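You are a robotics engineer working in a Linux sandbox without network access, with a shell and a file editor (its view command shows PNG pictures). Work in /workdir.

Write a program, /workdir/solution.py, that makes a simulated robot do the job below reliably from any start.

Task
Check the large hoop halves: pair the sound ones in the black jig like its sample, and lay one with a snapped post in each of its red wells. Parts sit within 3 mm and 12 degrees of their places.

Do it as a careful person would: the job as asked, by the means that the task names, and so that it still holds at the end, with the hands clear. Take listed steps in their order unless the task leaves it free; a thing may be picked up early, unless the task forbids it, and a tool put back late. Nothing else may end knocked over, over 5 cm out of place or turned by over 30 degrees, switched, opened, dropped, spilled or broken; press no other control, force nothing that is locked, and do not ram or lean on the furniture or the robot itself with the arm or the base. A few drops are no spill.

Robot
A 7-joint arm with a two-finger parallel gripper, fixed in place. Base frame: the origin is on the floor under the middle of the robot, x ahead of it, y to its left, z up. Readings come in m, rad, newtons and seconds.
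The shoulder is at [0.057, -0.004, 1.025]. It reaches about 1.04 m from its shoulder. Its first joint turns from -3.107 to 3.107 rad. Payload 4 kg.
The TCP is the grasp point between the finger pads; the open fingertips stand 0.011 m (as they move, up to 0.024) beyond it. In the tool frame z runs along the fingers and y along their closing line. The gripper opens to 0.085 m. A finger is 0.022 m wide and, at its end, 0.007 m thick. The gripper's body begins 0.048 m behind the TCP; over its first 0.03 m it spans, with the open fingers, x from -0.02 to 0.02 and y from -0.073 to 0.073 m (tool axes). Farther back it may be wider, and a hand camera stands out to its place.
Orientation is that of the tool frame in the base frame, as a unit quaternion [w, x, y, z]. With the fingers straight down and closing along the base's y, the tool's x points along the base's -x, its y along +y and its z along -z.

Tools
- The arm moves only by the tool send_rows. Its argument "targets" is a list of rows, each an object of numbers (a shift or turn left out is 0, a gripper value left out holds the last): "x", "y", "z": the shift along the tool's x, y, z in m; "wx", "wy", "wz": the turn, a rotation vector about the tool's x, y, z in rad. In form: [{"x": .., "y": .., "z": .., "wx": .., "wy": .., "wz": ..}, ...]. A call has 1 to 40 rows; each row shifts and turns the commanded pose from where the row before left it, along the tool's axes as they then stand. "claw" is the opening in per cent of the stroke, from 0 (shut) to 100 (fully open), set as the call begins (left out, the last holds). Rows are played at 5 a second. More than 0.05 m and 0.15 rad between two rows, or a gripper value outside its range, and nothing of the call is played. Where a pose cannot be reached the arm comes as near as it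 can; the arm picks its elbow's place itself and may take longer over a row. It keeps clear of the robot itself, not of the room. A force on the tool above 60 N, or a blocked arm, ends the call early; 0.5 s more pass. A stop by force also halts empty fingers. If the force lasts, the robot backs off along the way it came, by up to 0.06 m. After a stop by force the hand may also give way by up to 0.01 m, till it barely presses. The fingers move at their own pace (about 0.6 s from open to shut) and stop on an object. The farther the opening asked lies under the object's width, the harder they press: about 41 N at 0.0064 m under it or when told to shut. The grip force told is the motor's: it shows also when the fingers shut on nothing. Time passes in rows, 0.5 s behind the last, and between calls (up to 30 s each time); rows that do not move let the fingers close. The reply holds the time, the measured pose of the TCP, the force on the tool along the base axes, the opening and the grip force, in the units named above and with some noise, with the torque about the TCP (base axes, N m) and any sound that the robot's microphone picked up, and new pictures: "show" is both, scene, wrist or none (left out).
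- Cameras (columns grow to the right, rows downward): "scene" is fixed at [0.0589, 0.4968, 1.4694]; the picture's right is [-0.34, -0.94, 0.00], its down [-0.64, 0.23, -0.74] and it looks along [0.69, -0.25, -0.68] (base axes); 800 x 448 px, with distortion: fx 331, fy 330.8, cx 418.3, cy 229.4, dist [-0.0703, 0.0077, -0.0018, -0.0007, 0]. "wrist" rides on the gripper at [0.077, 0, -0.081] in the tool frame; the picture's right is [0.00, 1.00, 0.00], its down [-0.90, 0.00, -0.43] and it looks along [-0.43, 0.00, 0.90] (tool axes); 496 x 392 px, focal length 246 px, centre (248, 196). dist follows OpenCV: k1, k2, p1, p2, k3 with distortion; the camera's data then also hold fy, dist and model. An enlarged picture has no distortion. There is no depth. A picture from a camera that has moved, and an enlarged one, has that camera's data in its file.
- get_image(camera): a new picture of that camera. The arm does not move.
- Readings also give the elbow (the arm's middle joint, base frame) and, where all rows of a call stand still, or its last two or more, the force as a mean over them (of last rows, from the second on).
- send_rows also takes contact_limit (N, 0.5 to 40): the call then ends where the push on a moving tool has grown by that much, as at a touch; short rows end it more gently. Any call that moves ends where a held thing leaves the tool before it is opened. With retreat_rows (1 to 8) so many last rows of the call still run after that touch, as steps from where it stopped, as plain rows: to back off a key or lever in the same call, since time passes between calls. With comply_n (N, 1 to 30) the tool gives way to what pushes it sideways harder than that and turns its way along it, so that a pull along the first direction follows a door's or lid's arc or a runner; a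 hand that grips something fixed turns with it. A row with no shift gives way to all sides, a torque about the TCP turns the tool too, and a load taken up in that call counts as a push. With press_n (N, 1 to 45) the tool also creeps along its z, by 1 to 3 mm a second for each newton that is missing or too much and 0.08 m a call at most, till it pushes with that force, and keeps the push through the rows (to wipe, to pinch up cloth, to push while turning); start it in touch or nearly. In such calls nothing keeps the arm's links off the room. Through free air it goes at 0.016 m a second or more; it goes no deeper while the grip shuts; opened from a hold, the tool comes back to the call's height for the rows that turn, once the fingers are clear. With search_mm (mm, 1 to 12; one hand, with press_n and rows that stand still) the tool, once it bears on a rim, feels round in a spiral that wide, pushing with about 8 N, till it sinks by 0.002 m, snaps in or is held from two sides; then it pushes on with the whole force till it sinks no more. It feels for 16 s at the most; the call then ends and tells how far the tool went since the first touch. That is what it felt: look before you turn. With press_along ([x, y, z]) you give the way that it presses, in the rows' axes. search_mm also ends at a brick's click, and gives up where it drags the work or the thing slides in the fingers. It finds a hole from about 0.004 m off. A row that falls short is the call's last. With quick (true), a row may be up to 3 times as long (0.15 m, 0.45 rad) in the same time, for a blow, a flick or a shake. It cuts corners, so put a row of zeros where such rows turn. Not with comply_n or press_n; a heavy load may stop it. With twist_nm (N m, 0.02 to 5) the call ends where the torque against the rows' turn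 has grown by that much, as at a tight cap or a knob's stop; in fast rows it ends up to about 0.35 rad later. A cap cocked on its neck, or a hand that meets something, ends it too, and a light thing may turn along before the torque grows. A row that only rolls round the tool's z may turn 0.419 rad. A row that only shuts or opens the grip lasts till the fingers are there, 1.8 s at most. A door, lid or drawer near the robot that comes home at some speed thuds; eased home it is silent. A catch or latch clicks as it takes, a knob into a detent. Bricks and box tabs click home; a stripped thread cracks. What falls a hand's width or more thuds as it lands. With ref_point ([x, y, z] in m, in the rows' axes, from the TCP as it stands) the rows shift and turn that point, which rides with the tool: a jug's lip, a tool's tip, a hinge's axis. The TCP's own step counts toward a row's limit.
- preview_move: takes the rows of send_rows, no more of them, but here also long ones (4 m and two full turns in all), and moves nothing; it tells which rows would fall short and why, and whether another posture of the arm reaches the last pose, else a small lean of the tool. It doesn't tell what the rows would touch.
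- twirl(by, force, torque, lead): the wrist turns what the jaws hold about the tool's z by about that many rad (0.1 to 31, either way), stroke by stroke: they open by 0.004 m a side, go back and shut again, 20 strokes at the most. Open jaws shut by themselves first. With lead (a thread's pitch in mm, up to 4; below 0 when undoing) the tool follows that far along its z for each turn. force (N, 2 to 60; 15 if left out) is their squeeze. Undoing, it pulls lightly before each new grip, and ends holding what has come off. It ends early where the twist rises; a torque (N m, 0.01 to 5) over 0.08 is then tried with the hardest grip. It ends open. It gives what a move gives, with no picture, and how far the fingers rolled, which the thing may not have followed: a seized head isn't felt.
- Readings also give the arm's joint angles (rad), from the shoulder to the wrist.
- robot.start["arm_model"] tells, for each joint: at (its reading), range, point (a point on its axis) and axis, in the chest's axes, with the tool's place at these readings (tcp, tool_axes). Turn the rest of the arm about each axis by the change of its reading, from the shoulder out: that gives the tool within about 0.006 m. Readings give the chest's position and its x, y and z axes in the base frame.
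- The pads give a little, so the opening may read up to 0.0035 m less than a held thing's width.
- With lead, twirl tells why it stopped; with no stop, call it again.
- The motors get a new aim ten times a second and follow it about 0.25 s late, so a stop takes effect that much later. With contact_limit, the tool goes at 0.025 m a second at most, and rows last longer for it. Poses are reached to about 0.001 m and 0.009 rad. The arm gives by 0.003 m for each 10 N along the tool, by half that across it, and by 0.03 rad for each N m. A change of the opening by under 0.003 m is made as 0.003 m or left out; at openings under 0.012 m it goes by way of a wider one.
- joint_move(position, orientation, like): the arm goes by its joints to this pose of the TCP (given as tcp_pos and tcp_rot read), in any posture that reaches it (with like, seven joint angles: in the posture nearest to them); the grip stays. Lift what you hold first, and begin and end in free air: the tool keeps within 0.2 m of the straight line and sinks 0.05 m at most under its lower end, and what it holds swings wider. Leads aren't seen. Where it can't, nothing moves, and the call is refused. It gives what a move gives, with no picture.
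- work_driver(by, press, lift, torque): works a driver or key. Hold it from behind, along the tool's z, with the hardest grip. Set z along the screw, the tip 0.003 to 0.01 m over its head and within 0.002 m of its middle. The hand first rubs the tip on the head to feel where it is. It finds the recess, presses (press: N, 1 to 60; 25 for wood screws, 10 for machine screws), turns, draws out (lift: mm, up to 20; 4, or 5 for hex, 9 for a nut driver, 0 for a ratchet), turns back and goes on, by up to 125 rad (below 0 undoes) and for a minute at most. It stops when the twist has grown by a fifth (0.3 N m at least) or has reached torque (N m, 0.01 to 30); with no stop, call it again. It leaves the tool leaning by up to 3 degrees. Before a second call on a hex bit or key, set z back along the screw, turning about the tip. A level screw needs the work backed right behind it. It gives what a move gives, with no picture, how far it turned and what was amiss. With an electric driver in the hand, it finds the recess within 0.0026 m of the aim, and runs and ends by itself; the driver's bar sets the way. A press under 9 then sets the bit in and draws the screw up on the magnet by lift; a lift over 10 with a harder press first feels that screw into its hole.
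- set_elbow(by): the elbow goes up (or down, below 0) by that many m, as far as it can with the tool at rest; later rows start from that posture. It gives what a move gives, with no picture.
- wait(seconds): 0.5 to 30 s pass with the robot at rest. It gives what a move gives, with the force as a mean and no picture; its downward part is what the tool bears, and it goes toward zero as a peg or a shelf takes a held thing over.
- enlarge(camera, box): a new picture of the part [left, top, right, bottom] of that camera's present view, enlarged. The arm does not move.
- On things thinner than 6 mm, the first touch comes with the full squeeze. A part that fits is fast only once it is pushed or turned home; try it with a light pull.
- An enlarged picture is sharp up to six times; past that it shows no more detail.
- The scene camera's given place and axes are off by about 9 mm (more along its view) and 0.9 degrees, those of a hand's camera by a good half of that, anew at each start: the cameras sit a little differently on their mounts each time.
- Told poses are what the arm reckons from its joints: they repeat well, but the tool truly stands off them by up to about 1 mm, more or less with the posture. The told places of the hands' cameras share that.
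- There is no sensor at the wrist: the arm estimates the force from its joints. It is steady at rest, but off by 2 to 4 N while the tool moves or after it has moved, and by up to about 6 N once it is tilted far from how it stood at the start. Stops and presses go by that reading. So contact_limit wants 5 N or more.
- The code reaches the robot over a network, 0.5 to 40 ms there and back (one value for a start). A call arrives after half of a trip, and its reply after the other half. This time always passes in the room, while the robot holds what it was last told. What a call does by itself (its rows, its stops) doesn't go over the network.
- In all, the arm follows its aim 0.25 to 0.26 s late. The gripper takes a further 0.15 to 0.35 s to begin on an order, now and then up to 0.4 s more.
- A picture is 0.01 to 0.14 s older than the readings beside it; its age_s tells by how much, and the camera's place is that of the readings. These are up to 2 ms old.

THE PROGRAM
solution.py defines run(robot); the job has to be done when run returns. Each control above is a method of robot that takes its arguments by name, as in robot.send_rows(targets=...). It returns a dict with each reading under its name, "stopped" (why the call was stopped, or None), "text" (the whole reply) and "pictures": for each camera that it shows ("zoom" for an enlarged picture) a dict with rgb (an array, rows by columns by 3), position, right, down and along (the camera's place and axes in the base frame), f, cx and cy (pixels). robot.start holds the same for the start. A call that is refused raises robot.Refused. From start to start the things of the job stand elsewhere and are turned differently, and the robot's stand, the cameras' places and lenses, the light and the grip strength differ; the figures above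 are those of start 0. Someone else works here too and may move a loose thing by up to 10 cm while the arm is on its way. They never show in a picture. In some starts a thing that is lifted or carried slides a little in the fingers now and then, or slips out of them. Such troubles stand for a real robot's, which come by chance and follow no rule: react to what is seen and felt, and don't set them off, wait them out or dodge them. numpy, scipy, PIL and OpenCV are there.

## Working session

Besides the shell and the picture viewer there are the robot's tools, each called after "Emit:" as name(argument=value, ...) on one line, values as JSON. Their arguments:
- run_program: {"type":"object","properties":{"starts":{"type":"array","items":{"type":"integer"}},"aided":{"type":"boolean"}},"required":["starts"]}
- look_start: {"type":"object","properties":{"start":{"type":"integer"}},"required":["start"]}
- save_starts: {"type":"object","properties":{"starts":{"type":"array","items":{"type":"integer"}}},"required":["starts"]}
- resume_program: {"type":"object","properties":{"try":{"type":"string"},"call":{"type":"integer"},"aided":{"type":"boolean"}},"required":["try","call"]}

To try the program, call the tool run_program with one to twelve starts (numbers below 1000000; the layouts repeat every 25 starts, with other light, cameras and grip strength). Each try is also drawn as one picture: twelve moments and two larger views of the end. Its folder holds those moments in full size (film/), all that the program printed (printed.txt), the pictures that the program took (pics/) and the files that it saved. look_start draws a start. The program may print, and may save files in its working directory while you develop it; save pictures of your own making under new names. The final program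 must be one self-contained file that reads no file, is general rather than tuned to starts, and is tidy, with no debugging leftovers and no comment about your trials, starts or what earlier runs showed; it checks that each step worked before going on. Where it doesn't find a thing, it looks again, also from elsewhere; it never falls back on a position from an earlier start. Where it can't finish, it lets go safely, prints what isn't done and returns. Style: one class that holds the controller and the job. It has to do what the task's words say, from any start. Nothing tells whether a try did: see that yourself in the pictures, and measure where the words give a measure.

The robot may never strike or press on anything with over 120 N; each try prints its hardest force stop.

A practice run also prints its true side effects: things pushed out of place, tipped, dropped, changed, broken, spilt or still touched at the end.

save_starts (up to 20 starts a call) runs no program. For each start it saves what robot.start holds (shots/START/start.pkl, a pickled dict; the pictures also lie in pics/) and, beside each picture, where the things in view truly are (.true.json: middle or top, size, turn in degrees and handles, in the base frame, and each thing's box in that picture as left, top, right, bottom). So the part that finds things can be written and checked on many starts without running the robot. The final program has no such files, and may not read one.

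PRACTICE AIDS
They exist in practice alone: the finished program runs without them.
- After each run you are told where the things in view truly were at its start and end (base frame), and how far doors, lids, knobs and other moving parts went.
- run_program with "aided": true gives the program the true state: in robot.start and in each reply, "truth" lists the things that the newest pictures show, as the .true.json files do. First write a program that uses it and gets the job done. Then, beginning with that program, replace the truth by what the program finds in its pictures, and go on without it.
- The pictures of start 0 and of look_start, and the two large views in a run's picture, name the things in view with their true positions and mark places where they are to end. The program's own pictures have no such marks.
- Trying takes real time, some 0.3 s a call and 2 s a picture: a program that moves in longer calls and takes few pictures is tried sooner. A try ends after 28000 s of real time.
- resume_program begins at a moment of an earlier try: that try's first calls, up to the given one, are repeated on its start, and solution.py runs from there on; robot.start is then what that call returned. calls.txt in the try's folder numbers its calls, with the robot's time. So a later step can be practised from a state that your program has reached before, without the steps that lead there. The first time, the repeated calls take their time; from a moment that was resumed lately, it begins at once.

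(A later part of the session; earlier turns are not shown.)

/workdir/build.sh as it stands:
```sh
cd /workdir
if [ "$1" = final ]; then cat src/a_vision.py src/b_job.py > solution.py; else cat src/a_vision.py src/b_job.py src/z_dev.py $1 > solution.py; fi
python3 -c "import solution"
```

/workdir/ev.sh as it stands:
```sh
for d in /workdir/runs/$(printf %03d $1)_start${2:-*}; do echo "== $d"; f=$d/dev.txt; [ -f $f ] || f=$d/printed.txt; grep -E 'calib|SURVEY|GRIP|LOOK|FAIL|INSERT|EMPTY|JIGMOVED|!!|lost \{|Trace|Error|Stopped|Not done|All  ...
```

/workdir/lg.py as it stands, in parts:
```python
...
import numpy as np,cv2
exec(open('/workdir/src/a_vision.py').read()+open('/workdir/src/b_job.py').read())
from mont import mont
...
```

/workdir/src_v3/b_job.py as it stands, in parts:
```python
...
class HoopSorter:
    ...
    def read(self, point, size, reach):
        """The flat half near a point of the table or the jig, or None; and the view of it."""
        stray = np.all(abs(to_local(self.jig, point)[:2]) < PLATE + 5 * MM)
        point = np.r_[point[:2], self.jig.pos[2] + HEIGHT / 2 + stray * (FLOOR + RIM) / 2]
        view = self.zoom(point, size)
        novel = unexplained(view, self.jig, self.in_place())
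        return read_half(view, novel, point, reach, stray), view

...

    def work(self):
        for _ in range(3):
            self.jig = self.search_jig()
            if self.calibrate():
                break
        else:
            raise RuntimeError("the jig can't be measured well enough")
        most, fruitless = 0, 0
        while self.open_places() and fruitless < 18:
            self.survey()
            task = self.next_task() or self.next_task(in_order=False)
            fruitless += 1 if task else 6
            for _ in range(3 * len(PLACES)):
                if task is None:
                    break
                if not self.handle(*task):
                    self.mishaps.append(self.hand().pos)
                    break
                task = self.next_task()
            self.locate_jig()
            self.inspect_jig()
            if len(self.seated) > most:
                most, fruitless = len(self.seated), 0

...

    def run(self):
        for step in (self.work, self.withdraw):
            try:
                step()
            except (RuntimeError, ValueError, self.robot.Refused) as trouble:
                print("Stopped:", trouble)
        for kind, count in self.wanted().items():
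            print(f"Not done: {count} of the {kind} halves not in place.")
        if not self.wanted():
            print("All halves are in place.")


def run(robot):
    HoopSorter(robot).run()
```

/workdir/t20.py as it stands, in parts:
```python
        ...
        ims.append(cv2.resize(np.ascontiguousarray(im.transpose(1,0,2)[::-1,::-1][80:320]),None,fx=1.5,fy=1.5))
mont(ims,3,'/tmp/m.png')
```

```bash
cd /workdir && N=80 W=170 sh ev.sh 22 33
```

```text
== /workdir/runs/022_start33
[11 38] calib True [ 0.0005  0.0042 -0.0009 -0.006  -0.0045  0.004 ] [0.7254 0.0506 0.7606] -89.93
[35 63] SURVEY {'catch': 7, 'post': 7, 'broken': 2}  [0.84, 0.9, 0.9, 0.91]
[37 66]  GRIP (1.5, array([ 0.12, -0.  ,  0.  ]), 0.019) r 0.499
[53 92]  PICKFAIL 0.038 0.2 z 23.7
[78 120] SURVEY {'catch': 7, 'post': 7, 'broken': 2}  [0.87, 0.89, 0.91, 0.93]
[80 123]  GRIP (1.5, array([-0.51, -0.  ,  0.  ]), 0.019) r 0.524
[110 171]  INSERT True 2 10 [ 0.1  -0.09 -0.43] 0.2 [0.4, 0.0, 0.8]
[125 197] !! DROP catch [-38.  12.  28.] [('bead', [0.733, 0.077, 0.776], -63.0, 97)]
[125 197]  RELEASE-EMPTY 0.0253 0.0 [0.7082 0.0849 0.9033]
[159 240]  LOOK standing None None | T none
[161 242]  LOOK standing STANDINGc [732.1  77.  764.3] yaw -1.6 sc 0.00 False | T beaded [0.733, 0.077, 0.776] -63.0 97
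[161 242] SURVEY {'catch': 6, 'post': 6, 'broken': 2, 'Jstanding': 1}  [0.0, 0.89, 0.89, 0.89]
[163 244]  LOOK standing STANDINGc [732.3  77.4 764.3] yaw -1.6 sc 0.00 False | T beaded [0.733, 0.077, 0.776] -63.0 97
[163 244]  GRIP (1, array([ 1.54, -0.  ,  0.  ]), 0.014) r 0.671
[205 303]  LOOK standing STANDINGc [614.2  68.7 764.3] yaw -13.6 sc 0.00 False | T beaded [0.614, 0.067, 0.769] -104.0 90
[205 303] SURVEY {'catch': 6, 'post': 6, 'broken': 2, 'standing': 1}  [0.0, 0.89, 0.89, 0.89]
[207 305]  LOOK standing STANDINGc [614.2  68.7 764.3] yaw -13.6 sc 0.00 False | T beaded [0.614, 0.067, 0.769] -104.0 90
   !! 214 send_rows ['stopped in row 8: the held thing left the tool; the commanded pose is now the measured one'] [0.6192, 0.0495, 0.8112] 0.0 [-0.159, 0.972, -0.314, 1.
[214 319]  RELEASE-EMPTY 0.0 27.5 [0.6152 0.0539 0.788 ]
[246 362]  LOOK flat broken [641.1 277.3 764.3] yaw -51.9 sc 0.91 -0.05 | T broken [0.641, 0.276, 0.764] -52.0 0
[248 365]  LOOK flat UPTURNEDb [600.6  63.6 764.3] yaw 158.3 sc 0.83 0.82 | T beaded [0.599, 0.063, 0.764] -22.0 180
[250 368]  LOOK flat broken [ 809.7 -325.9  764.3] yaw -126.2 sc 0.89 -0.07 | T broken [0.809, -0.327, 0.764] -126.0 0
[250 368] SURVEY {'catch': 6, 'post': 6, 'broken': 2, 'upturned': 1}  [0.83, 0.89, 0.89, 0.89]
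[252 371]  LOOK upturned UPTURNEDb [600.7  63.4 764.3] yaw 158.2 sc 0.83 0.86 | T beaded [0.599, 0.063, 0.764] -22.0 180
[257 378] !! swing [0.909, 0.522, 0.759, 2.339, -0.159, -0.464, -0.347] [0.911, 0.518, 0.763, 2.339, -0.159, -0.461, -0.346]
[268 400]  LOOK standing STANDINGc [616.6  -2.5 764.3] yaw -72.6 sc 0.00 False | T beaded [0.616, -0.003, 0.769] -163.0 90
[306 457] SURVEY {'catch': 7, 'post': 6, 'broken': 2}  [0.87, 0.89, 0.9, 0.93]
[318 481] !! DROP catch [-40.  16.  28.] [('bead', [0.748, 0.073, 0.772], 91.0, 166)]
[318 481]  RELEASE-EMPTY 0.0253 0.1 [0.7107 0.0869 0.9031]
[350 524]  LOOK flat broken [640.9 277.2 764.3] yaw -51.8 sc 0.93 -0.19 | T broken [0.641, 0.276, 0.764] -52.0 0
[352 526]  LOOK flat broken [747.5  74.7 772.6] yaw -88.5 sc 0.84 1.01 | T beaded [0.748, 0.073, 0.772] 91.0 166
[354 529]  LOOK flat broken [ 809.4 -325.8  764.3] yaw -126.2 sc 0.89 -0.03 | T broken [0.809, -0.327, 0.764] -126.0 0
[354 529] SURVEY {'catch': 6, 'post': 6, 'broken': 2, 'Jbroken': 1}  [0.84, 0.89, 0.89, 0.89]
[356 533]  LOOK flat broken [747.7  74.3 772.4] yaw -89.3 sc 0.84 0.95 | T beaded [0.748, 0.073, 0.772] 91.0 166
[356 533]  GRIP (1, array([ 0.19, -0.  ,  0.  ]), 0.019) r 0.694
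[397 590]  LOOK flat broken [641.  277.4 764.3] yaw -52.0 sc 0.93 -0.06 | T broken [0.641, 0.276, 0.764] -52.0 0
[399 592]  LOOK flat UPTURNEDb [615.3  66.6 764.3] yaw -88.0 sc 0.84 0.82 | T beaded [0.616, 0.066, 0.764] 92.0 180
[401 596]  LOOK flat broken [ 809.7 -325.6  764.3] yaw -126.3 sc 0.90 -0.04 | T broken [0.809, -0.327, 0.764] -126.0 0
[401 596] SURVEY {'catch': 6, 'post': 6, 'broken': 2, 'upturned': 1}  [0.84, 0.89, 0.89, 0.9]
[403 599]  LOOK upturned UPTURNEDb [615.3  66.6 764.3] yaw -87.9 sc 0.84 0.85 | T beaded [0.616, 0.066, 0.764] 92.0 180
[416 625]  LOOK standing STANDINGc [610.1   4.6 764.3] yaw 91.7 sc 0.00 False | T beaded [0.612, 0.004, 0.769] 0.0 90
[455 682] SURVEY {'catch': 7, 'post': 6, 'broken': 2}  [0.89, 0.89, 0.89, 0.93]
[512 778] !! DROP post [208. -72.  28.] [('post', [0.669, -0.137, 0.764], -101.0, 0), ('bead', [0.636, -0.147, 0.764], 119.0, 0)]
[512 778]  RELEASE-EMPTY 0.0223 0.0 [ 0.6248 -0.1511  0.9032]
[543 822] SURVEY {'post': 5, 'broken': 2, 'catch': 5}  [0.87, 0.87, 0.93, 0.93]
[592 903]  GRIP (1.5, array([ 0.34, -0.  ,  0.  ]), 0.019) r 0.598
   !! 611 send_rows ['stopped in row 16: the held thing left the tool; the commanded pose is now the measured one'] [0.6729, 0.0441, 0.8126] 0.0253 [0.099, 0.937, 0.058, 
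[611 936]  RELEASE-EMPTY 0.0253 0.0 [0.6729 0.0439 0.7886]
[652 991]  LOOK standing None None | T none
[654 993]  LOOK standing STANDINGc [658.3  -5.7 764.3] yaw 3.4 sc 0.00 False | T beaded [0.658, -0.007, 0.769] -87.0 90
[654 993] SURVEY {'post': 3, 'broken': 2, 'catch': 3, 'standing': 1}  [0.0, 0.89, 0.89, 0.94]
[656 995]  LOOK standing STANDINGc [658.1  -5.3 764.3] yaw 3.4 sc 0.00 False | T beaded [0.658, -0.007, 0.769] -87.0 90
[656 995]  GRIP (1.55, array([-1.51,  0.55, -0.  ]), 0.02) r 0.592
[663 1010]  RELEASE-EMPTY 0.0 24.0 [ 0.659  -0.0094  0.7708]
[665 1013]  PICKFAIL 0.0189 0.1 z 23.9
[666 1018]  JIGMOVED [6.77 3.03 0.  ] 2.65 8
[704 1068]  LOOK standing STANDINGc [658.   -5.3 764.3] yaw 3.4 sc 0.00 False | T beaded [0.658, -0.007, 0.769] -87.0 90
[704 1068] SURVEY {'post': 3, 'broken': 2, 'catch': 3, 'standing': 1}  [0.0, 0.89, 0.89, 0.94]
[706 1070]  LOOK standing STANDINGc [658.4  -5.2 764.3] yaw 3.4 sc 0.00 False | T beaded [0.658, -0.007, 0.769] -87.0 90
[750 1142] SURVEY {'post': 3, 'broken': 2, 'catch': 4}  [0.87, 0.89, 0.94, 0.97]
[762 1163] !! DROP catch [ 10. -72.  28.] []
[762 1163]  RELEASE-EMPTY 0.0253 0.1 [0.6302 0.0376 0.9035]
[798 1213] SURVEY {'post': 3, 'broken': 2, 'catch': 3, 'Jcatch': 1}  [0.87, 0.88, 0.89, 0.94]
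[800 1215]  LOOK flat catch [671.   91.9 769.9] yaw -75.4 sc 0.98 0.11 | T beaded [0.671, 0.092, 0.769] -85.0 33
[800 1215]  GRIP (1, array([ 1.58, -0.  ,  0.  ]), 0.038) r 0.623
[807 1229]  RELEASE-EMPTY 0.026 0.3 [0.6732 0.0857 0.7697]
[809 1232]  PICKFAIL 0.0368 0.1 z 28.9
[843 1282] SURVEY {'post': 3, 'broken': 2, 'catch': 3, 'Jcatch': 1}  [0.87, 0.87, 0.94, 0.97]
[845 1284]  LOOK flat catch [670.   91.9 769.1] yaw -76.3 sc 1.00 0.1 | T beaded [0.67, 0.092, 0.769] -84.0 30
[845 1284]  GRIP (1, array([-1.58, -0.  ,  0.  ]), 0.038) r 0.622
[851 1297]  RELEASE-EMPTY 0.026 0.1 [0.6721 0.086  0.7696]
[853 1300]  PICKFAIL 0.0368 0.0 z 28.9
[888 1350] SURVEY {'post': 3, 'broken': 2, 'catch': 3, 'Jcatch': 1}  [0.87, 0.87, 0.94, 0.97]
[890 1352]  LOOK flat catch [669.3  91.9 769. ] yaw -76.2 sc 1.00 0.07 | T beaded [0.669, 0.092, 0.769] -83.0 28
[890 1352]  GRIP (1, array([ 0.07, -0.  ,  0.  ]), 0.019) r 0.621
   !! 898 send_rows ["stopped in row 2: the force on the tool changed by as much as was asked; the commanded pose now lies on the row's line, as far along as the tool got
[934 1417] SURVEY {'catch': 4, 'post': 3, 'broken': 2}  [0.87, 0.89, 0.94, 0.97]
[946 1437] !! DROP catch [-103.  -46.   28.] [('bead', [0.694, 0.151, 0.773], -59.0, 0)]
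[946 1437]  RELEASE-EMPTY 0.0253 0.0 [0.6518 0.1464 0.9039]
[982 1488] SURVEY {'Jcatch': 1, 'post': 3, 'broken': 2, 'catch': 3}  [0.87, 0.89, 0.94, 0.97]
```

```bash
cd /workdir && sed -i 's/except (RuntimeError, ValueError, self.robot.Refused) as trouble:/except Exception as trouble:/' src/b_job.py && python3 - <<'E'
import re
p='/workdir/src/b_job.py'; s=open(p).read()
s=s.replace('''    def work(self):
        for _ in range(3):''','''    def work(self):
        """Measure the jig; then survey, place and inspect for as long as that gets anywhere."""
        for _ in range(3):''')
s=s.replace('''    def run(self):
        for step''','''    def run(self):
        """Do the job, withdraw whatever has happened, and tell what is left undone."""
        for step''')
open(p,'w').write(s)
E
sh build.sh final && awk 'length>100' solution.py | wc -l && grep -n -i -E 'truth|open\(|pickle|debug|trial|start [0-9]|TODO' solution.py; python3 -m pyflakes solution.py 2>&1 | head; wc -l solution.py; tail -30 solution.py
```

```text
0
python3.13: No module named pyflakes
1188 solution.py
                    break
                task = self.next_task()
            self.locate_jig()
            self.inspect_jig()
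            if len(self.seated) > most:
                most, fruitless = len(self.seated), 0

    def withdraw(self):
        """Set down what is still held, and take the hand up and away from the work."""
        if self.held is not None:
            self.move(raised(self.aim, self.spot.pos[2] - self.aim.pos[2]), contact_limit=TOUCH)
            self.release()
        if self.jig is not None:
            self.move(self.above(self.aim, 2 * CLEAR_HEIGHT))

    def run(self):
        """Do the job, withdraw whatever has happened, and tell what is left undone."""
        for step in (self.work, self.withdraw):
            try:
                step()
            except Exception as trouble:
                print("Stopped:", trouble)
        for kind, count in self.wanted().items():
            print(f"Not done: {count} of the {kind} halves not in place.")
        if not self.wanted():
            print("All halves are in place.")


def run(robot):
    HoopSorter(robot).run()
```

Emit:
run_program(starts=[20,21,22,23,24,40,41,42,43,44])

```text
start 20: the program ran to its end; ended at 580 s after 364 calls; force stops 0; side effects: none; picture: runs/023_start20/film.png
truly, at the start (base frame, m): black pairing jig middle [0.513, 0.371, 0.767], turned -45.0 degrees; post half middle [0.257, 0.421, 0.764], turned -129.0 degrees; beaded catch half middle [0.388, 0.359, 0.764], turned 47.0 degrees; post half middle [0.337, 0.373, 0.764], turned 135.0 degrees; broken hoop half middle [0.352, 0.477, 0.764], turned -13.0 degrees; beaded catch half middle [0.221, 0.466, 0.764], turned 85.0 degrees; post half middle [0.296, 0.634, 0.764], turned 50.0 degrees; beaded catch half middle [0.395, 0.5, 0.764], turned -148.0 degrees; post half middle [0.286, 0.533, 0.764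], turned 156.0 degrees; beaded catch half middle [0.648, 0.223, 0.764], turned -55.0 degrees; post half middle [0.565, 0.163, 0.764], turned -161.0 degrees; beaded catch half middle [0.53, 0.127, 0.764], turned 14.0 degrees; post half middle [0.442, 0.243, 0.764], turned -42.0 degrees; beaded catch half middle [0.736, 0.141, 0.764], turned 117.0 degrees; broken hoop half middle [0.497, 0.186, 0.764], turned -60.0 degrees; post half middle [0.701, 0.042, 0.764], turned -6.0 degrees
truly, at the end (base frame, m): black pairing jig middle [0.513, 0.371, 0.767], turned -45.0 degrees; post half middle [0.521, 0.39, 0.77], turned -46.0 degrees; beaded catch half middle [0.528, 0.381, 0.77], turned -44.0 degrees; post half middle [0.556, 0.354, 0.77], turned -46.0 degrees; beaded catch half middle [0.494, 0.416, 0.77], turned -44.0 degrees; post half middle [0.523, 0.32, 0.77], turned -46.0 degrees; beaded catch half middle [0.423, 0.418, 0.77], turned -45.0 degrees; post half middle [0.451, 0.391, 0.77], turned -46.0 degrees; post half middle [0.416, 0.427, 0.77], turned -46.0 degrees; beaded catch half middle [0.494, 0.347, 0.77], turned -45.0 degrees; post half middle [0.486, 0.424, 0.77], turned -46.0 degrees; broken hoop half middle [0.601, 0.31, 0.771], turned -46.0 degrees; post half middle [0.487, 0.355, 0.77], turned -47.0 degrees; beaded catch half middle [0.458, 0.382, 0.77], turned -45.0 degrees; magnifying glass middle [0.513, 0.541, 0.769], turned 150.0 degrees; broken parts tray middle [0.668, 0.407, 0.77], turned 131.0 degrees
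All halves are in place.

start 21: the program ran to its end; ended at 657 s after 404 calls; force stops 0; side effects: none; picture: runs/023_start21/film.png
truly, at the start (base frame, m): black pairing jig middle [0.675, -0.1, 0.767], turned -90.0 degrees; post half middle [0.542, 0.147, 0.764], turned -8.0 degrees; beaded catch half middle [0.52, 0.03, 0.764], turned 128.0 degrees; post half middle [0.617, 0.151, 0.764], turned 116.0 degrees; broken hoop half middle [0.675, 0.1, 0.764], turned 69.0 degrees; beaded catch half middle [0.678, 0.208, 0.764], turned 95.0 degrees; post half middle [0.568, 0.08, 0.764], turned 87.0 degrees; beaded catch half middle [0.621, 0.088, 0.764], turned -146.0 degrees; post half middle [0.569, 0.223, 0.764], turned 159.0 degrees; beaded catch half middle [0.507, -0.021, 0.764], turned 43.0 degrees; post half middle [0.557, -0.108, 0.764], turned -112.0 degrees; beaded catch half middle [0.708, -0.351, 0.764], turned -6.0 degrees; post half middle [0.558, -0.044, 0.764], turned -89.0 degrees; beaded catch half middle [0.528, -0.2, 0.764], turned 61.0 degrees; broken hoop half middle [0.543, -0.295, 0.764], turned 25.0 degrees; post half middle [0.539, -0.36, 0.764], turned 169.0 degrees
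truly, at the end (base frame, m): black pairing jig middle [0.675, -0.1, 0.767], turned -90.0 degrees; post half middle [0.694, -0.143, 0.77], turned -91.0 degrees; beaded catch half middle [0.692, -0.105, 0.77], turned -90.0 degrees; post half middle [0.645, -0.093, 0.77], turned -91.0 degrees; broken hoop half middle [0.646, -0.205, 0.771], turned -90.0 degrees; beaded catch half middle [0.645, -0.055, 0.77], turned -89.0 degrees; post half middle [0.645, -0.042, 0.77], turned -91.0 degrees; beaded catch half middle [0.644, -0.004, 0.77], turned -90.0 degrees; post half middle [0.645, 0.008, 0.77], turned -91.0 degrees; beaded catch half middle [0.693, -0.154, 0.77], turned -89.0 degrees; post half middle [0.693, -0.043, 0.77], turned -90.0 degrees; beaded catch half middle [0.644, -0.155, 0.77], turned -90.0 degrees; post half middle [0.694, -0.093, 0.77], turned -91.0 degrees; beaded catch half middle [0.692, -0.055, 0.77], turned -89.0 degrees; broken hoop half middle [0.695, -0.205, 0.771], turned -90.0 degrees; post half middle [0.645, -0.142, 0.77], turned -91.0 degrees
All halves are in place.

start 22: the program ran to its end; ended at 572 s after 354 calls; force stops 0; side effects: none; picture: runs/023_start22/film.png
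truly, at the start (base frame, m): black pairing jig middle [0.675, 0.0, 0.767], turned -90.0 degrees; post half middle [0.772, -0.185, 0.764], turned 44.0 degrees; beaded catch half middle [0.511, -0.108, 0.764], turned -61.0 degrees; post half middle [0.663, 0.176, 0.764], turned 140.0 degrees; broken hoop half middle [0.694, 0.232, 0.764], turned -30.0 degrees; beaded catch half middle [0.553, 0.09, 0.764], turned 122.0 degrees; post half middle [0.552, 0.197, 0.764], turned 176.0 degrees; beaded catch half middle [0.619, 0.272, 0.764], turned -122.0 degrees; post half middle [0.567, 0.371, 0.764], turned -21.0 degrees; beaded catch half middle [0.559, 0.021, 0.764], turned -170.0 degrees; post half middle [0.546, -0.23, 0.764], turned 158.0 degrees; beaded catch half middle [0.554, -0.052, 0.764], turned -91.0 degrees; post half middle [0.65, -0.236, 0.764], turned 68.0 degrees; beaded catch half middle [0.625, -0.181, 0.764], turned 28.0 degrees; broken hoop half middle [0.613, -0.29, 0.764], turned 161.0 degrees; post half middle [0.686, -0.302, 0.764], turned 96.0 degrees
truly, at the end (base frame, m): black pairing jig middle [0.675, 0.0, 0.767], turned -90.0 degrees; post half middle [0.645, -0.043, 0.77], turned -91.0 degrees; beaded catch half middle [0.645, 0.095, 0.77], turned -90.0 degrees; post half middle [0.694, -0.042, 0.77], turned -91.0 degrees; broken hoop half middle [0.646, -0.105, 0.771], turned -91.0 degrees; beaded catch half middle [0.692, -0.005, 0.77], turned -90.0 degrees; post half middle [0.694, 0.057, 0.77], turned -91.0 degrees; beaded catch half middle [0.644, -0.004, 0.77], turned -90.0 degrees; post half middle [0.646, 0.057, 0.77], turned -92.0 degrees; beaded catch half middle [0.693, -0.054, 0.77], turned -90.0 degrees; post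 half middle [0.694, 0.008, 0.77], turned -91.0 degrees; beaded catch half middle [0.693, 0.046, 0.77], turned -90.0 degrees; post half middle [0.646, 0.107, 0.77], turned -91.0 degrees; beaded catch half middle [0.645, 0.044, 0.77], turned -91.0 degrees; broken hoop half middle [0.695, -0.105, 0.771], turned -91.0 degrees; post half middle [0.646, 0.007, 0.77], turned -91.0 degrees
All halves are in place.

start 23: the program ran to its end; ended at 951 s after 583 calls; force stops 0; side effects: none; picture: runs/023_start23/film.png
truly, at the start (base frame, m): black pairing jig middle [0.725, -0.05, 0.767], turned -90.0 degrees; post half middle [0.593, -0.028, 0.764], turned 157.0 degrees; beaded catch half middle [0.586, 0.129, 0.764], turned 87.0 degrees; post half middle [0.586, 0.084, 0.764], turned -23.0 degrees; broken hoop half middle [0.629, 0.279, 0.764], turned 74.0 degrees; beaded catch half middle [0.684, 0.245, 0.764], turned 110.0 degrees; post half middle [0.693, 0.301, 0.764], turned -6.0 degrees; beaded catch half middle [0.577, 0.184, 0.764], turned -179.0 degrees; post half middle [0.714, 0.176, 0.764], turned 67.0 degrees; beaded catch half middle [0.658, 0.168, 0.764], turned -40.0 degrees; post half middle [0.612, -0.079, 0.764], turned -79.0 degrees; beaded catch half middle [0.765, -0.407, 0.764], turned 43.0 degrees; post half middle [0.636, -0.225, 0.764], turned 125.0 degrees; beaded catch half middle [0.597, -0.363, 0.764], turned 73.0 degrees; broken hoop half middle [0.644, -0.314, 0.764], turned 17.0 degrees; post half middle [0.709, -0.235, 0.764], turned 62.0 degrees
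truly, at the end (base frame, m): black pairing jig middle [0.725, -0.05, 0.767], turned -90.0 degrees; post half middle [0.744, 0.008, 0.77], turned -91.0 degrees; beaded catch half middle [0.743, -0.104, 0.77], turned -89.0 degrees; post half middle [0.695, 0.057, 0.77], turned -92.0 degrees; broken hoop half middle [0.745, -0.155, 0.771], turned -91.0 degrees; beaded catch half middle [0.694, -0.054, 0.77], turned -90.0 degrees; post half middle [0.695, -0.093, 0.77], turned -91.0 degrees; beaded catch half middle [0.743, -0.054, 0.77], turned -90.0 degrees; post half middle [0.696, 0.007, 0.77], turned -91.0 degrees; beaded catch half middle [0.695, 0.045, 0.77], turned -90.0 degrees; post half middle [0.744, -0.043, 0.77], turned -91.0 degrees; beaded catch half middle [0.695, -0.105, 0.77], turned -90.0 degrees; post half middle [0.743, -0.092, 0.77], turned -90.0 degrees; beaded catch half middle [0.695, -0.004, 0.77], turned -90.0 degrees; broken hoop half middle [0.695, -0.154, 0.771], turned -90.0 degrees; post half middle [0.695, -0.043, 0.77], turned -91.0 degrees
All halves are in place.

start 24: the program ran to its end; ended at 747 s after 452 calls; force stops 0; side effects: none; picture: runs/023_start24/film.png
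truly, at the start (base frame, m): black pairing jig middle [0.442, -0.442, 0.767], turned -135.0 degrees; post half middle [0.579, -0.203, 0.764], turned -180.0 degrees; beaded catch half middle [0.494, -0.177, 0.764], turned 142.0 degrees; post half middle [0.696, -0.171, 0.764], turned 134.0 degrees; broken hoop half middle [0.277, -0.4, 0.764], turned 96.0 degrees; beaded catch half middle [0.608, -0.259, 0.764], turned -140.0 degrees; post half middle [0.506, -0.252, 0.764], turned -173.0 degrees; beaded catch half middle [0.665, -0.234, 0.764], turned -36.0 degrees; post half middle [0.561, -0.277, 0.764], turned 75.0 degrees; beaded catch half middle [0.282, -0.583, 0.764], turned 15.0 degrees; post half middle [0.177, -0.565, 0.764], turned -96.0 degrees; beaded catch half middle [0.383, -0.259, 0.764], turned -1.0 degrees; post half middle [0.258, -0.718, 0.764], turned 52.0 degrees; beaded catch half middle [0.334, -0.316, 0.764], turned 107.0 degrees; broken hoop half middle [0.349, -0.631, 0.764], turned 48.0 degrees; post half middle [0.075, -0.589, 0.764], turned 171.0 degrees
truly, at the end (base frame, m): black pairing jig middle [0.442, -0.442, 0.767], turned -135.0 degrees; post half middle [0.46, -0.45, 0.77], turned -137.0 degrees; beaded catch half middle [0.451, -0.457, 0.77], turned -136.0 degrees; post half middle [0.426, -0.416, 0.77], turned -136.0 degrees; broken hoop half middle [0.381, -0.53, 0.771], turned -135.0 degrees; beaded catch half middle [0.453, -0.389, 0.77], turned -135.0 degrees; post half middle [0.496, -0.414, 0.77], turned -136.0 degrees; beaded catch half middle [0.381, -0.459, 0.77], turned -135.0 degrees; post half middle [0.462, -0.381, 0.77], turned -137.0 degrees; beaded catch half middle [0.488, -0.353, 0.77], turned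 -134.0 degrees; post half middle [0.425, -0.486, 0.77], turned -137.0 degrees; beaded catch half middle [0.487, -0.423, 0.77], turned -134.0 degrees; post half middle [0.391, -0.451, 0.77], turned -137.0 degrees; beaded catch half middle [0.417, -0.424, 0.77], turned -135.0 degrees; broken hoop half middle [0.346, -0.496, 0.771], turned -135.0 degrees; post half middle [0.497, -0.346, 0.77], turned -136.0 degrees
All halves are in place.

start 40: the program ran to its end; ended at 560 s after 342 calls; force stops 0; side effects: none; picture: runs/023_start40/film.png
truly, at the start (base frame, m): black pairing jig middle [0.625, -0.1, 0.767], turned -90.0 degrees; post half middle [0.531, -0.096, 0.764], turned 116.0 degrees; beaded catch half middle [0.453, 0.035, 0.764], turned 14.0 degrees; post half middle [0.62, 0.092, 0.764], turned -114.0 degrees; broken hoop half middle [0.553, 0.113, 0.764], turned 116.0 degrees; beaded catch half middle [0.567, 0.069, 0.764], turned 111.0 degrees; post half middle [0.466, -0.045, 0.764], turned 150.0 degrees; beaded catch half middle [0.512, -0.042, 0.764], turned -173.0 degrees; post half middle [0.498, 0.05, 0.764], turned 168.0 degrees; beaded catch half middle [0.568, -0.323, 0.764], turned -125.0 degrees; post half middle [0.796, -0.324, 0.764], turned 88.0 degrees; beaded catch half middle [0.571, -0.399, 0.764], turned -93.0 degrees; post half middle [0.509, -0.313, 0.764], turned -33.0 degrees; beaded catch half middle [0.619, -0.34, 0.764], turned 6.0 degrees; broken hoop half middle [0.698, -0.4, 0.764], turned -66.0 degrees; post half middle [0.47, -0.123, 0.764], turned 0.0 degrees
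truly, at the end (base frame, m): black pairing jig middle [0.625, -0.1, 0.767], turned -90.0 degrees; post half middle [0.643, -0.142, 0.77], turned -91.0 degrees; beaded catch half middle [0.642, -0.054, 0.77], turned -90.0 degrees; post half middle [0.595, -0.092, 0.77], turned -91.0 degrees; broken hoop half middle [0.646, -0.204, 0.771], turned -91.0 degrees; beaded catch half middle [0.594, -0.005, 0.77], turned -91.0 degrees; post half middle [0.595, 0.008, 0.77], turned -91.0 degrees; beaded catch half middle [0.643, -0.154, 0.77], turned -90.0 degrees; post half middle [0.644, -0.092, 0.77], turned -92.0 degrees; beaded catch half middle [0.595, -0.054, 0.77], turned -89.0 degrees; post half middle [0.595, -0.142, 0.77], turned -91.0 degrees; beaded catch half middle [0.594, -0.104, 0.77], turned -90.0 degrees; post half middle [0.596, -0.043, 0.77], turned -91.0 degrees; beaded catch half middle [0.594, -0.154, 0.77], turned -90.0 degrees; broken hoop half middle [0.596, -0.205, 0.771], turned -91.0 degrees; post half middle [0.643, -0.043, 0.77], turned -92.0 degrees
All halves are in place.

start 41: the program ran to its end; ended at 564 s after 347 calls; force stops 0; side effects: none; picture: runs/023_start41/film.png
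truly, at the start (base frame, m): black pairing jig middle [0.675, 0.0, 0.767], turned -90.0 degrees; post half middle [0.502, 0.257, 0.764], turned -7.0 degrees; beaded catch half middle [0.564, 0.071, 0.764], turned -108.0 degrees; post half middle [0.691, 0.252, 0.764], turned -107.0 degrees; broken hoop half middle [0.515, 0.116, 0.764], turned 26.0 degrees; beaded catch half middle [0.607, 0.264, 0.764], turned 170.0 degrees; post half middle [0.573, 0.147, 0.764], turned -180.0 degrees; beaded catch half middle [0.562, 0.362, 0.764], turned 112.0 degrees; post half middle [0.652, 0.301, 0.764], turned -161.0 degrees; beaded catch half middle [0.71, -0.179, 0.764], turned 97.0 degrees; post half middle [0.571, 0.193, 0.764], turned -82.0 degrees; beaded catch half middle [0.548, -0.301, 0.764], turned 135.0 degrees; post half middle [0.684, -0.362, 0.764], turned 155.0 degrees; beaded catch half middle [0.727, -0.227, 0.764], turned -18.0 degrees; broken hoop half middle [0.827, -0.24, 0.764], turned -59.0 degrees; post half middle [0.598, -0.33, 0.764], turned 14.0 degrees
truly, at the end (base frame, m): black pairing jig middle [0.675, 0.0, 0.767], turned -90.0 degrees; post half middle [0.694, 0.057, 0.77], turned -92.0 degrees; beaded catch half middle [0.693, 0.046, 0.77], turned -90.0 degrees; post half middle [0.646, 0.008, 0.77], turned -91.0 degrees; broken hoop half middle [0.694, -0.105, 0.771], turned -91.0 degrees; beaded catch half middle [0.693, -0.054, 0.77], turned -89.0 degrees; post half middle [0.693, 0.008, 0.77], turned -91.0 degrees; beaded catch half middle [0.645, 0.095, 0.77], turned -91.0 degrees; post half middle [0.645, 0.058, 0.77], turned -91.0 degrees; beaded catch half middle [0.645, -0.005, 0.77], turned -90.0 degrees; post half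 middle [0.694, -0.042, 0.77], turned -91.0 degrees; beaded catch half middle [0.694, -0.004, 0.77], turned -90.0 degrees; post half middle [0.645, -0.042, 0.77], turned -91.0 degrees; beaded catch half middle [0.644, -0.055, 0.77], turned -90.0 degrees; broken hoop half middle [0.646, -0.105, 0.771], turned -91.0 degrees; post half middle [0.646, 0.107, 0.77], turned -92.0 degrees
All halves are in place.

start 42: the program ran to its end; ended at 697 s after 430 calls; force stops 0; side effects: none; picture: runs/023_start42/film.png
truly, at the start (base frame, m): black pairing jig middle [0.675, 0.0, 0.767], turned -90.0 degrees; post half middle [0.551, 0.095, 0.764], turned 3.0 degrees; beaded catch half middle [0.55, 0.197, 0.764], turned 74.0 degrees; post half middle [0.494, -0.03, 0.764], turned -113.0 degrees; broken hoop half middle [0.588, -0.138, 0.764], turned 6.0 degrees; beaded catch half middle [0.672, 0.355, 0.764], turned 180.0 degrees; post half middle [0.547, 0.316, 0.764], turned -173.0 degrees; beaded catch half middle [0.507, 0.265, 0.764], turned -167.0 degrees; post half middle [0.66, 0.279, 0.764], turned 24.0 degrees; beaded catch half middle [0.672, 0.186, 0.764], turned 89.0 degrees; post half middle [0.525, 0.018, 0.764], turned 174.0 degrees; beaded catch half middle [0.84, -0.228, 0.764], turned -81.0 degrees; post half middle [0.7, -0.217, 0.764], turned -149.0 degrees; beaded catch half middle [0.67, -0.389, 0.764], turned -61.0 degrees; broken hoop half middle [0.631, -0.25, 0.764], turned -90.0 degrees; post half middle [0.512, -0.226, 0.764], turned -29.0 degrees
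truly, at the end (base frame, m): black pairing jig middle [0.675, 0.0, 0.767], turned -90.0 degrees; post half middle [0.694, 0.007, 0.77], turned -92.0 degrees; beaded catch half middle [0.693, 0.045, 0.77], turned -91.0 degrees; post half middle [0.646, 0.057, 0.77], turned -92.0 degrees; broken hoop half middle [0.694, -0.106, 0.771], turned -91.0 degrees; beaded catch half middle [0.645, 0.045, 0.77], turned -90.0 degrees; post half middle [0.645, 0.108, 0.77], turned -91.0 degrees; beaded catch half middle [0.693, -0.005, 0.77], turned -91.0 degrees; post half middle [0.646, 0.007, 0.77], turned -91.0 degrees; beaded catch half middle [0.693, -0.055, 0.77], turned -91.0 degrees; post half middle [0.694, 0.057, 0.77], turned -92.0 degrees; beaded catch half middle [0.644, -0.055, 0.77], turned -90.0 degrees; post half middle [0.645, -0.043, 0.77], turned -91.0 degrees; beaded catch half middle [0.644, 0.095, 0.77], turned -90.0 degrees; broken hoop half middle [0.645, -0.105, 0.771], turned -91.0 degrees; post half middle [0.694, -0.043, 0.77], turned -92.0 degrees
All halves are in place.

start 43: the program ran to its end; ended at 639 s after 391 calls; force stops 0; side effects: none; picture: runs/023_start43/film.png
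truly, at the start (base frame, m): black pairing jig middle [0.725, -0.1, 0.767], turned -90.0 degrees; post half middle [0.726, 0.073, 0.764], turned -174.0 degrees; beaded catch half middle [0.619, -0.055, 0.764], turned -1.0 degrees; post half middle [0.624, 0.228, 0.764], turned -24.0 degrees; broken hoop half middle [0.681, 0.125, 0.764], turned 136.0 degrees; beaded catch half middle [0.571, -0.017, 0.764], turned 47.0 degrees; post half middle [0.574, -0.145, 0.764], turned -167.0 degrees; beaded catch half middle [0.627, -0.103, 0.764], turned 29.0 degrees; post half middle [0.596, 0.13, 0.764], turned 70.0 degrees; beaded catch half middle [0.662, -0.463, 0.764], turned 142.0 degrees; post half middle [0.662, -0.349, 0.764], turned 60.0 degrees; beaded catch half middle [0.785, -0.318, 0.764], turned -126.0 degrees; post half middle [0.547, -0.088, 0.764], turned 130.0 degrees; beaded catch half middle [0.627, -0.005, 0.764], turned 5.0 degrees; broken hoop half middle [0.617, -0.233, 0.764], turned 161.0 degrees; post half middle [0.557, -0.332, 0.764], turned 98.0 degrees
truly, at the end (base frame, m): black pairing jig middle [0.725, -0.1, 0.767], turned -90.0 degrees; post half middle [0.695, -0.093, 0.77], turned -91.0 degrees; beaded catch half middle [0.743, -0.155, 0.77], turned -91.0 degrees; post half middle [0.696, -0.043, 0.77], turned -92.0 degrees; broken hoop half middle [0.696, -0.205, 0.771], turned -90.0 degrees; beaded catch half middle [0.743, -0.054, 0.77], turned -89.0 degrees; post half middle [0.743, -0.092, 0.77], turned -91.0 degrees; beaded catch half middle [0.695, -0.004, 0.77], turned -90.0 degrees; post half middle [0.744, -0.143, 0.77], turned -91.0 degrees; beaded catch half middle [0.695, -0.055, 0.77], turned -90.0 degrees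; post half middle [0.696, -0.142, 0.77], turned -91.0 degrees; beaded catch half middle [0.694, -0.105, 0.77], turned -90.0 degrees; post half middle [0.743, -0.042, 0.77], turned -91.0 degrees; beaded catch half middle [0.743, -0.104, 0.77], turned -89.0 degrees; broken hoop half middle [0.745, -0.205, 0.771], turned -91.0 degrees; post half middle [0.696, 0.008, 0.77], turned -91.0 degrees
All halves are in place.

start 44: the program ran to its end; ended at 671 s after 420 calls; force stops 0; side effects: none; picture: runs/023_start44/film.png
truly, at the start (base frame, m): black pairing jig middle [0.725, -0.05, 0.767], turned -90.0 degrees; post half middle [0.616, 0.168, 0.764], turned 65.0 degrees; beaded catch half middle [0.616, 0.118, 0.764], turned -125.0 degrees; post half middle [0.622, -0.112, 0.764], turned 13.0 degrees; broken hoop half middle [0.605, 0.265, 0.764], turned 15.0 degrees; beaded catch half middle [0.556, 0.308, 0.764], turned 122.0 degrees; post half middle [0.604, -0.019, 0.764], turned 19.0 degrees; beaded catch half middle [0.541, 0.11, 0.764], turned 89.0 degrees; post half middle [0.587, 0.038, 0.764], turned 145.0 degrees; beaded catch half middle [0.575, -0.4, 0.764], turned -55.0 degrees; post half middle [0.601, -0.177, 0.764], turned -48.0 degrees; beaded catch half middle [0.532, -0.149, 0.764], turned -131.0 degrees; post half middle [0.635, -0.245, 0.764], turned -82.0 degrees; beaded catch half middle [0.726, -0.295, 0.764], turned -94.0 degrees; broken hoop half middle [0.767, -0.373, 0.764], turned 148.0 degrees; post half middle [0.718, -0.249, 0.764], turned -141.0 degrees
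truly, at the end (base frame, m): black pairing jig middle [0.725, -0.05, 0.767], turned -90.0 degrees; post half middle [0.696, -0.043, 0.77], turned -92.0 degrees; beaded catch half middle [0.695, -0.005, 0.77], turned -91.0 degrees; post half middle [0.696, 0.057, 0.77], turned -92.0 degrees; broken hoop half middle [0.745, -0.154, 0.771], turned -90.0 degrees; beaded catch half middle [0.744, -0.105, 0.77], turned -91.0 degrees; post half middle [0.744, -0.043, 0.77], turned -92.0 degrees; beaded catch half middle [0.743, -0.054, 0.77], turned -90.0 degrees; post half middle [0.743, 0.008, 0.77], turned -91.0 degrees; beaded catch half middle [0.695, -0.054, 0.77], turned -91.0 degrees; post half middle [0.744, -0.093, 0.77], turned -92.0 degrees; beaded catch half middle [0.695, 0.046, 0.77], turned -91.0 degrees; post half middle [0.696, 0.007, 0.77], turned -92.0 degrees; broken hoop half middle [0.696, -0.155, 0.771], turned -91.0 degrees; post half middle [0.695, -0.093, 0.77], turned -91.0 degrees; beaded catch half middle [0.743, -0.004, 0.77], turned -90.0 degrees
All halves are in place.
```

View /workdir/runs/023_start20/film.png

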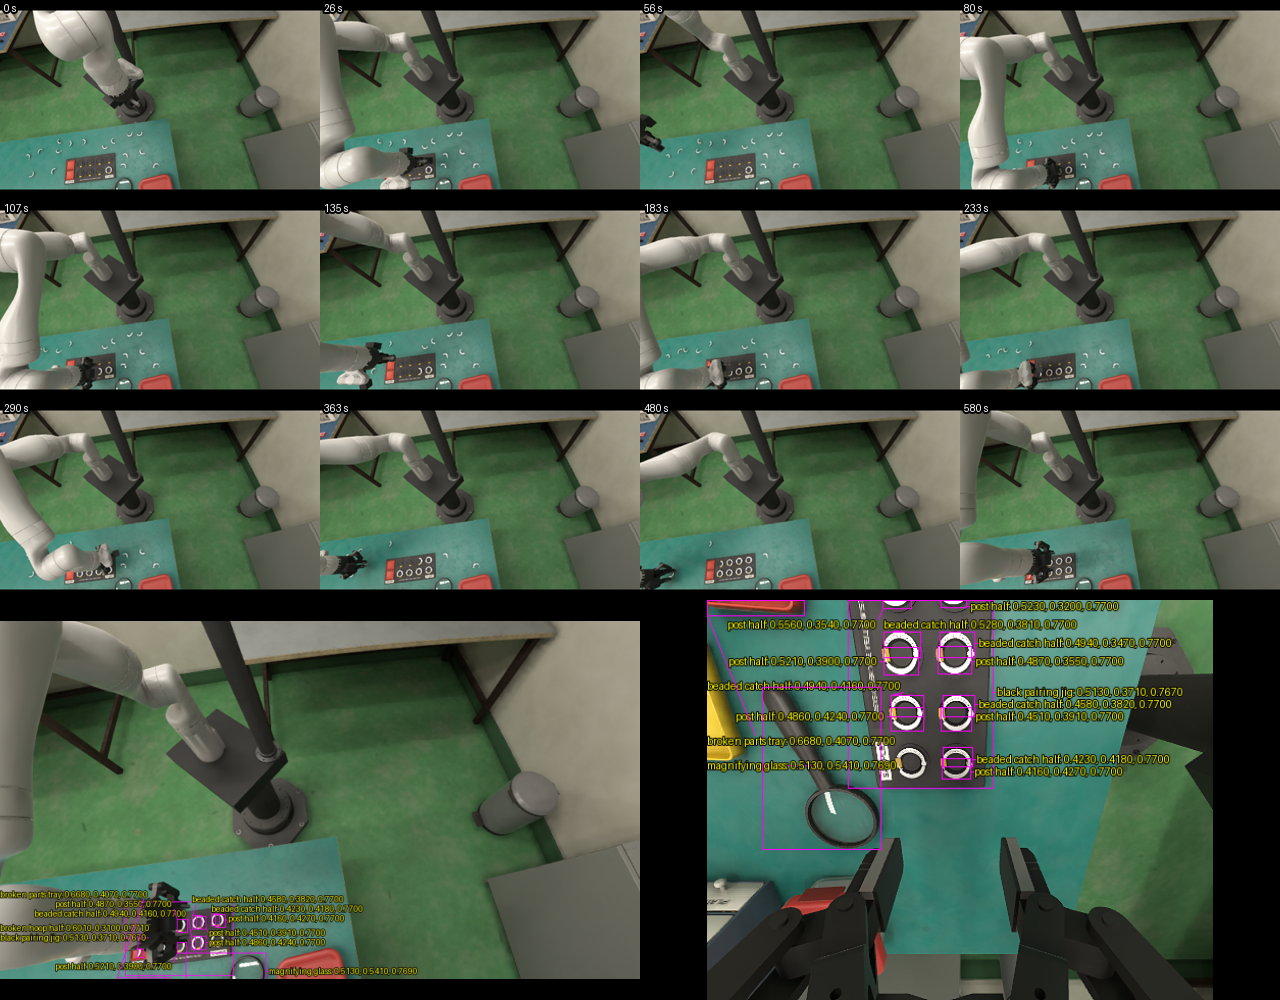

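```bash
cd /workdir; ls runs/023_start20; ls runs/023_start20/pics | tail -44 | tr '\n' ' '; echo; ls runs/023_start20/pics | wc -l; f=$(ls runs/023_start20/pics/*zoom*.json | tail -1); cat $f; echo; tail -36 runs/023_start20/calls.txt | tr '\n' ';'
```

```text
calls.txt
film
film.png
pics
printed.txt
solution.py
361_zoom.json 361_zoom.png 366_zoom.json 366_zoom.png 371_zoom.json 371_zoom.png 372_wrist.json 372_wrist.png 374_zoom.json 374_zoom.png 376_zoom.json 376_zoom.png 378_zoom.json 378_zoom.png 380_zoom.json 380_zoom.png 382_zoom.json 382_zoom.png 384_zoom.json 384_zoom.png 386_zoom.json 386_zoom.png 388_zoom.json 388_zoom.png 390_zoom.json 390_zoom.png 393_zoom.json 393_zoom.png 395_zoom.json 395_zoom.png 397_zoom.json 397_zoom.png 399_zoom.json 399_zoom.png 401_zoom.json 401_zoom.png 403_zoom.json 403_zoom.png 405_zoom.json 405_zoom.png 407_zoom.json 407_zoom.png 409_zoom.json 409_zoom.png 
306
{"position": [0.4761, 0.3681, 0.9128], "right": [-0.7051, -0.7092, 0.0005], "down": [-0.6395, 0.6361, 0.4319], "along": [-0.3065, 0.3042, -0.9019], "f": 1282.9, "cx": 287.2, "cy": 120.3, "age_s": 0.045}
329 548.0 s enlarge;330 549.5 s send_rows;331 549.5 s enlarge;332 551.0 s send_rows;333 551.0 s enlarge;334 552.5 s send_rows;335 552.5 s enlarge;336 554.0 s send_rows;337 554.0 s enlarge;338 555.5 s send_rows;339 555.5 s enlarge;340 557.0 s send_rows;341 557.0 s enlarge;342 558.5 s send_rows;343 558.5 s enlarge;344 559.9 s send_rows;345 559.9 s enlarge;346 565.5 s send_rows;347 565.5 s enlarge;348 566.9 s send_rows;349 566.9 s enlarge;350 568.5 s send_rows;351 568.5 s enlarge;352 570.0 s send_rows;353 570.0 s enlarge;354 571.5 s send_rows;355 571.5 s enlarge;356 573.0 s send_rows;357 573.0 s enlarge;358 574.5 s send_rows;359 574.5 s enlarge;360 576.0 s send_rows;361 576.0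 s enlarge;362 577.5 s send_rows;363 577.5 s enlarge;364 579.6 s send_rows;
```

```bash
cd /workdir && cat > fin.py <<'E'
import sys,glob,cv2,numpy as np,re
rows=[]
run=int(sys.argv[1]); sel=sys.argv[2:]
for d in sorted(glob.glob(f'/workdir/runs/{run:03d}_start*'),key=lambda d:int(d.split('start')[1])):
    s=d.split('start')[1]
    if sel and s not in sel: continue
    z=sorted(glob.glob(d+'/pics/*_zoom.png'),key=lambda f:int(re.findall(r'(\d+)_zoom',f)[0]))[-9:]
    ims=[]
    for f in z:
        im=cv2.imread(f);h,w=im.shape[:2]
        im=cv2.resize(im[:,(w-h)//2:(w+h)//2],(170,170),interpolation=cv2.INTER_AREA); ims.append(im)
    r=np.hstack(ims); cv2.putText(r,s,(60,95),0,.7,(0,255,0),2); rows.append(r)
cv2.imwrite('/tmp/m.png',np.vstack(rows))
E
python3 fin.py 23 20 21 22 23 24; cp /tmp/m.png /tmp/m1.png; python3 fin.py 23 40 41 42 43 44; cp /tmp/m.png /tmp/m2.png
```

```text
(no output)
```

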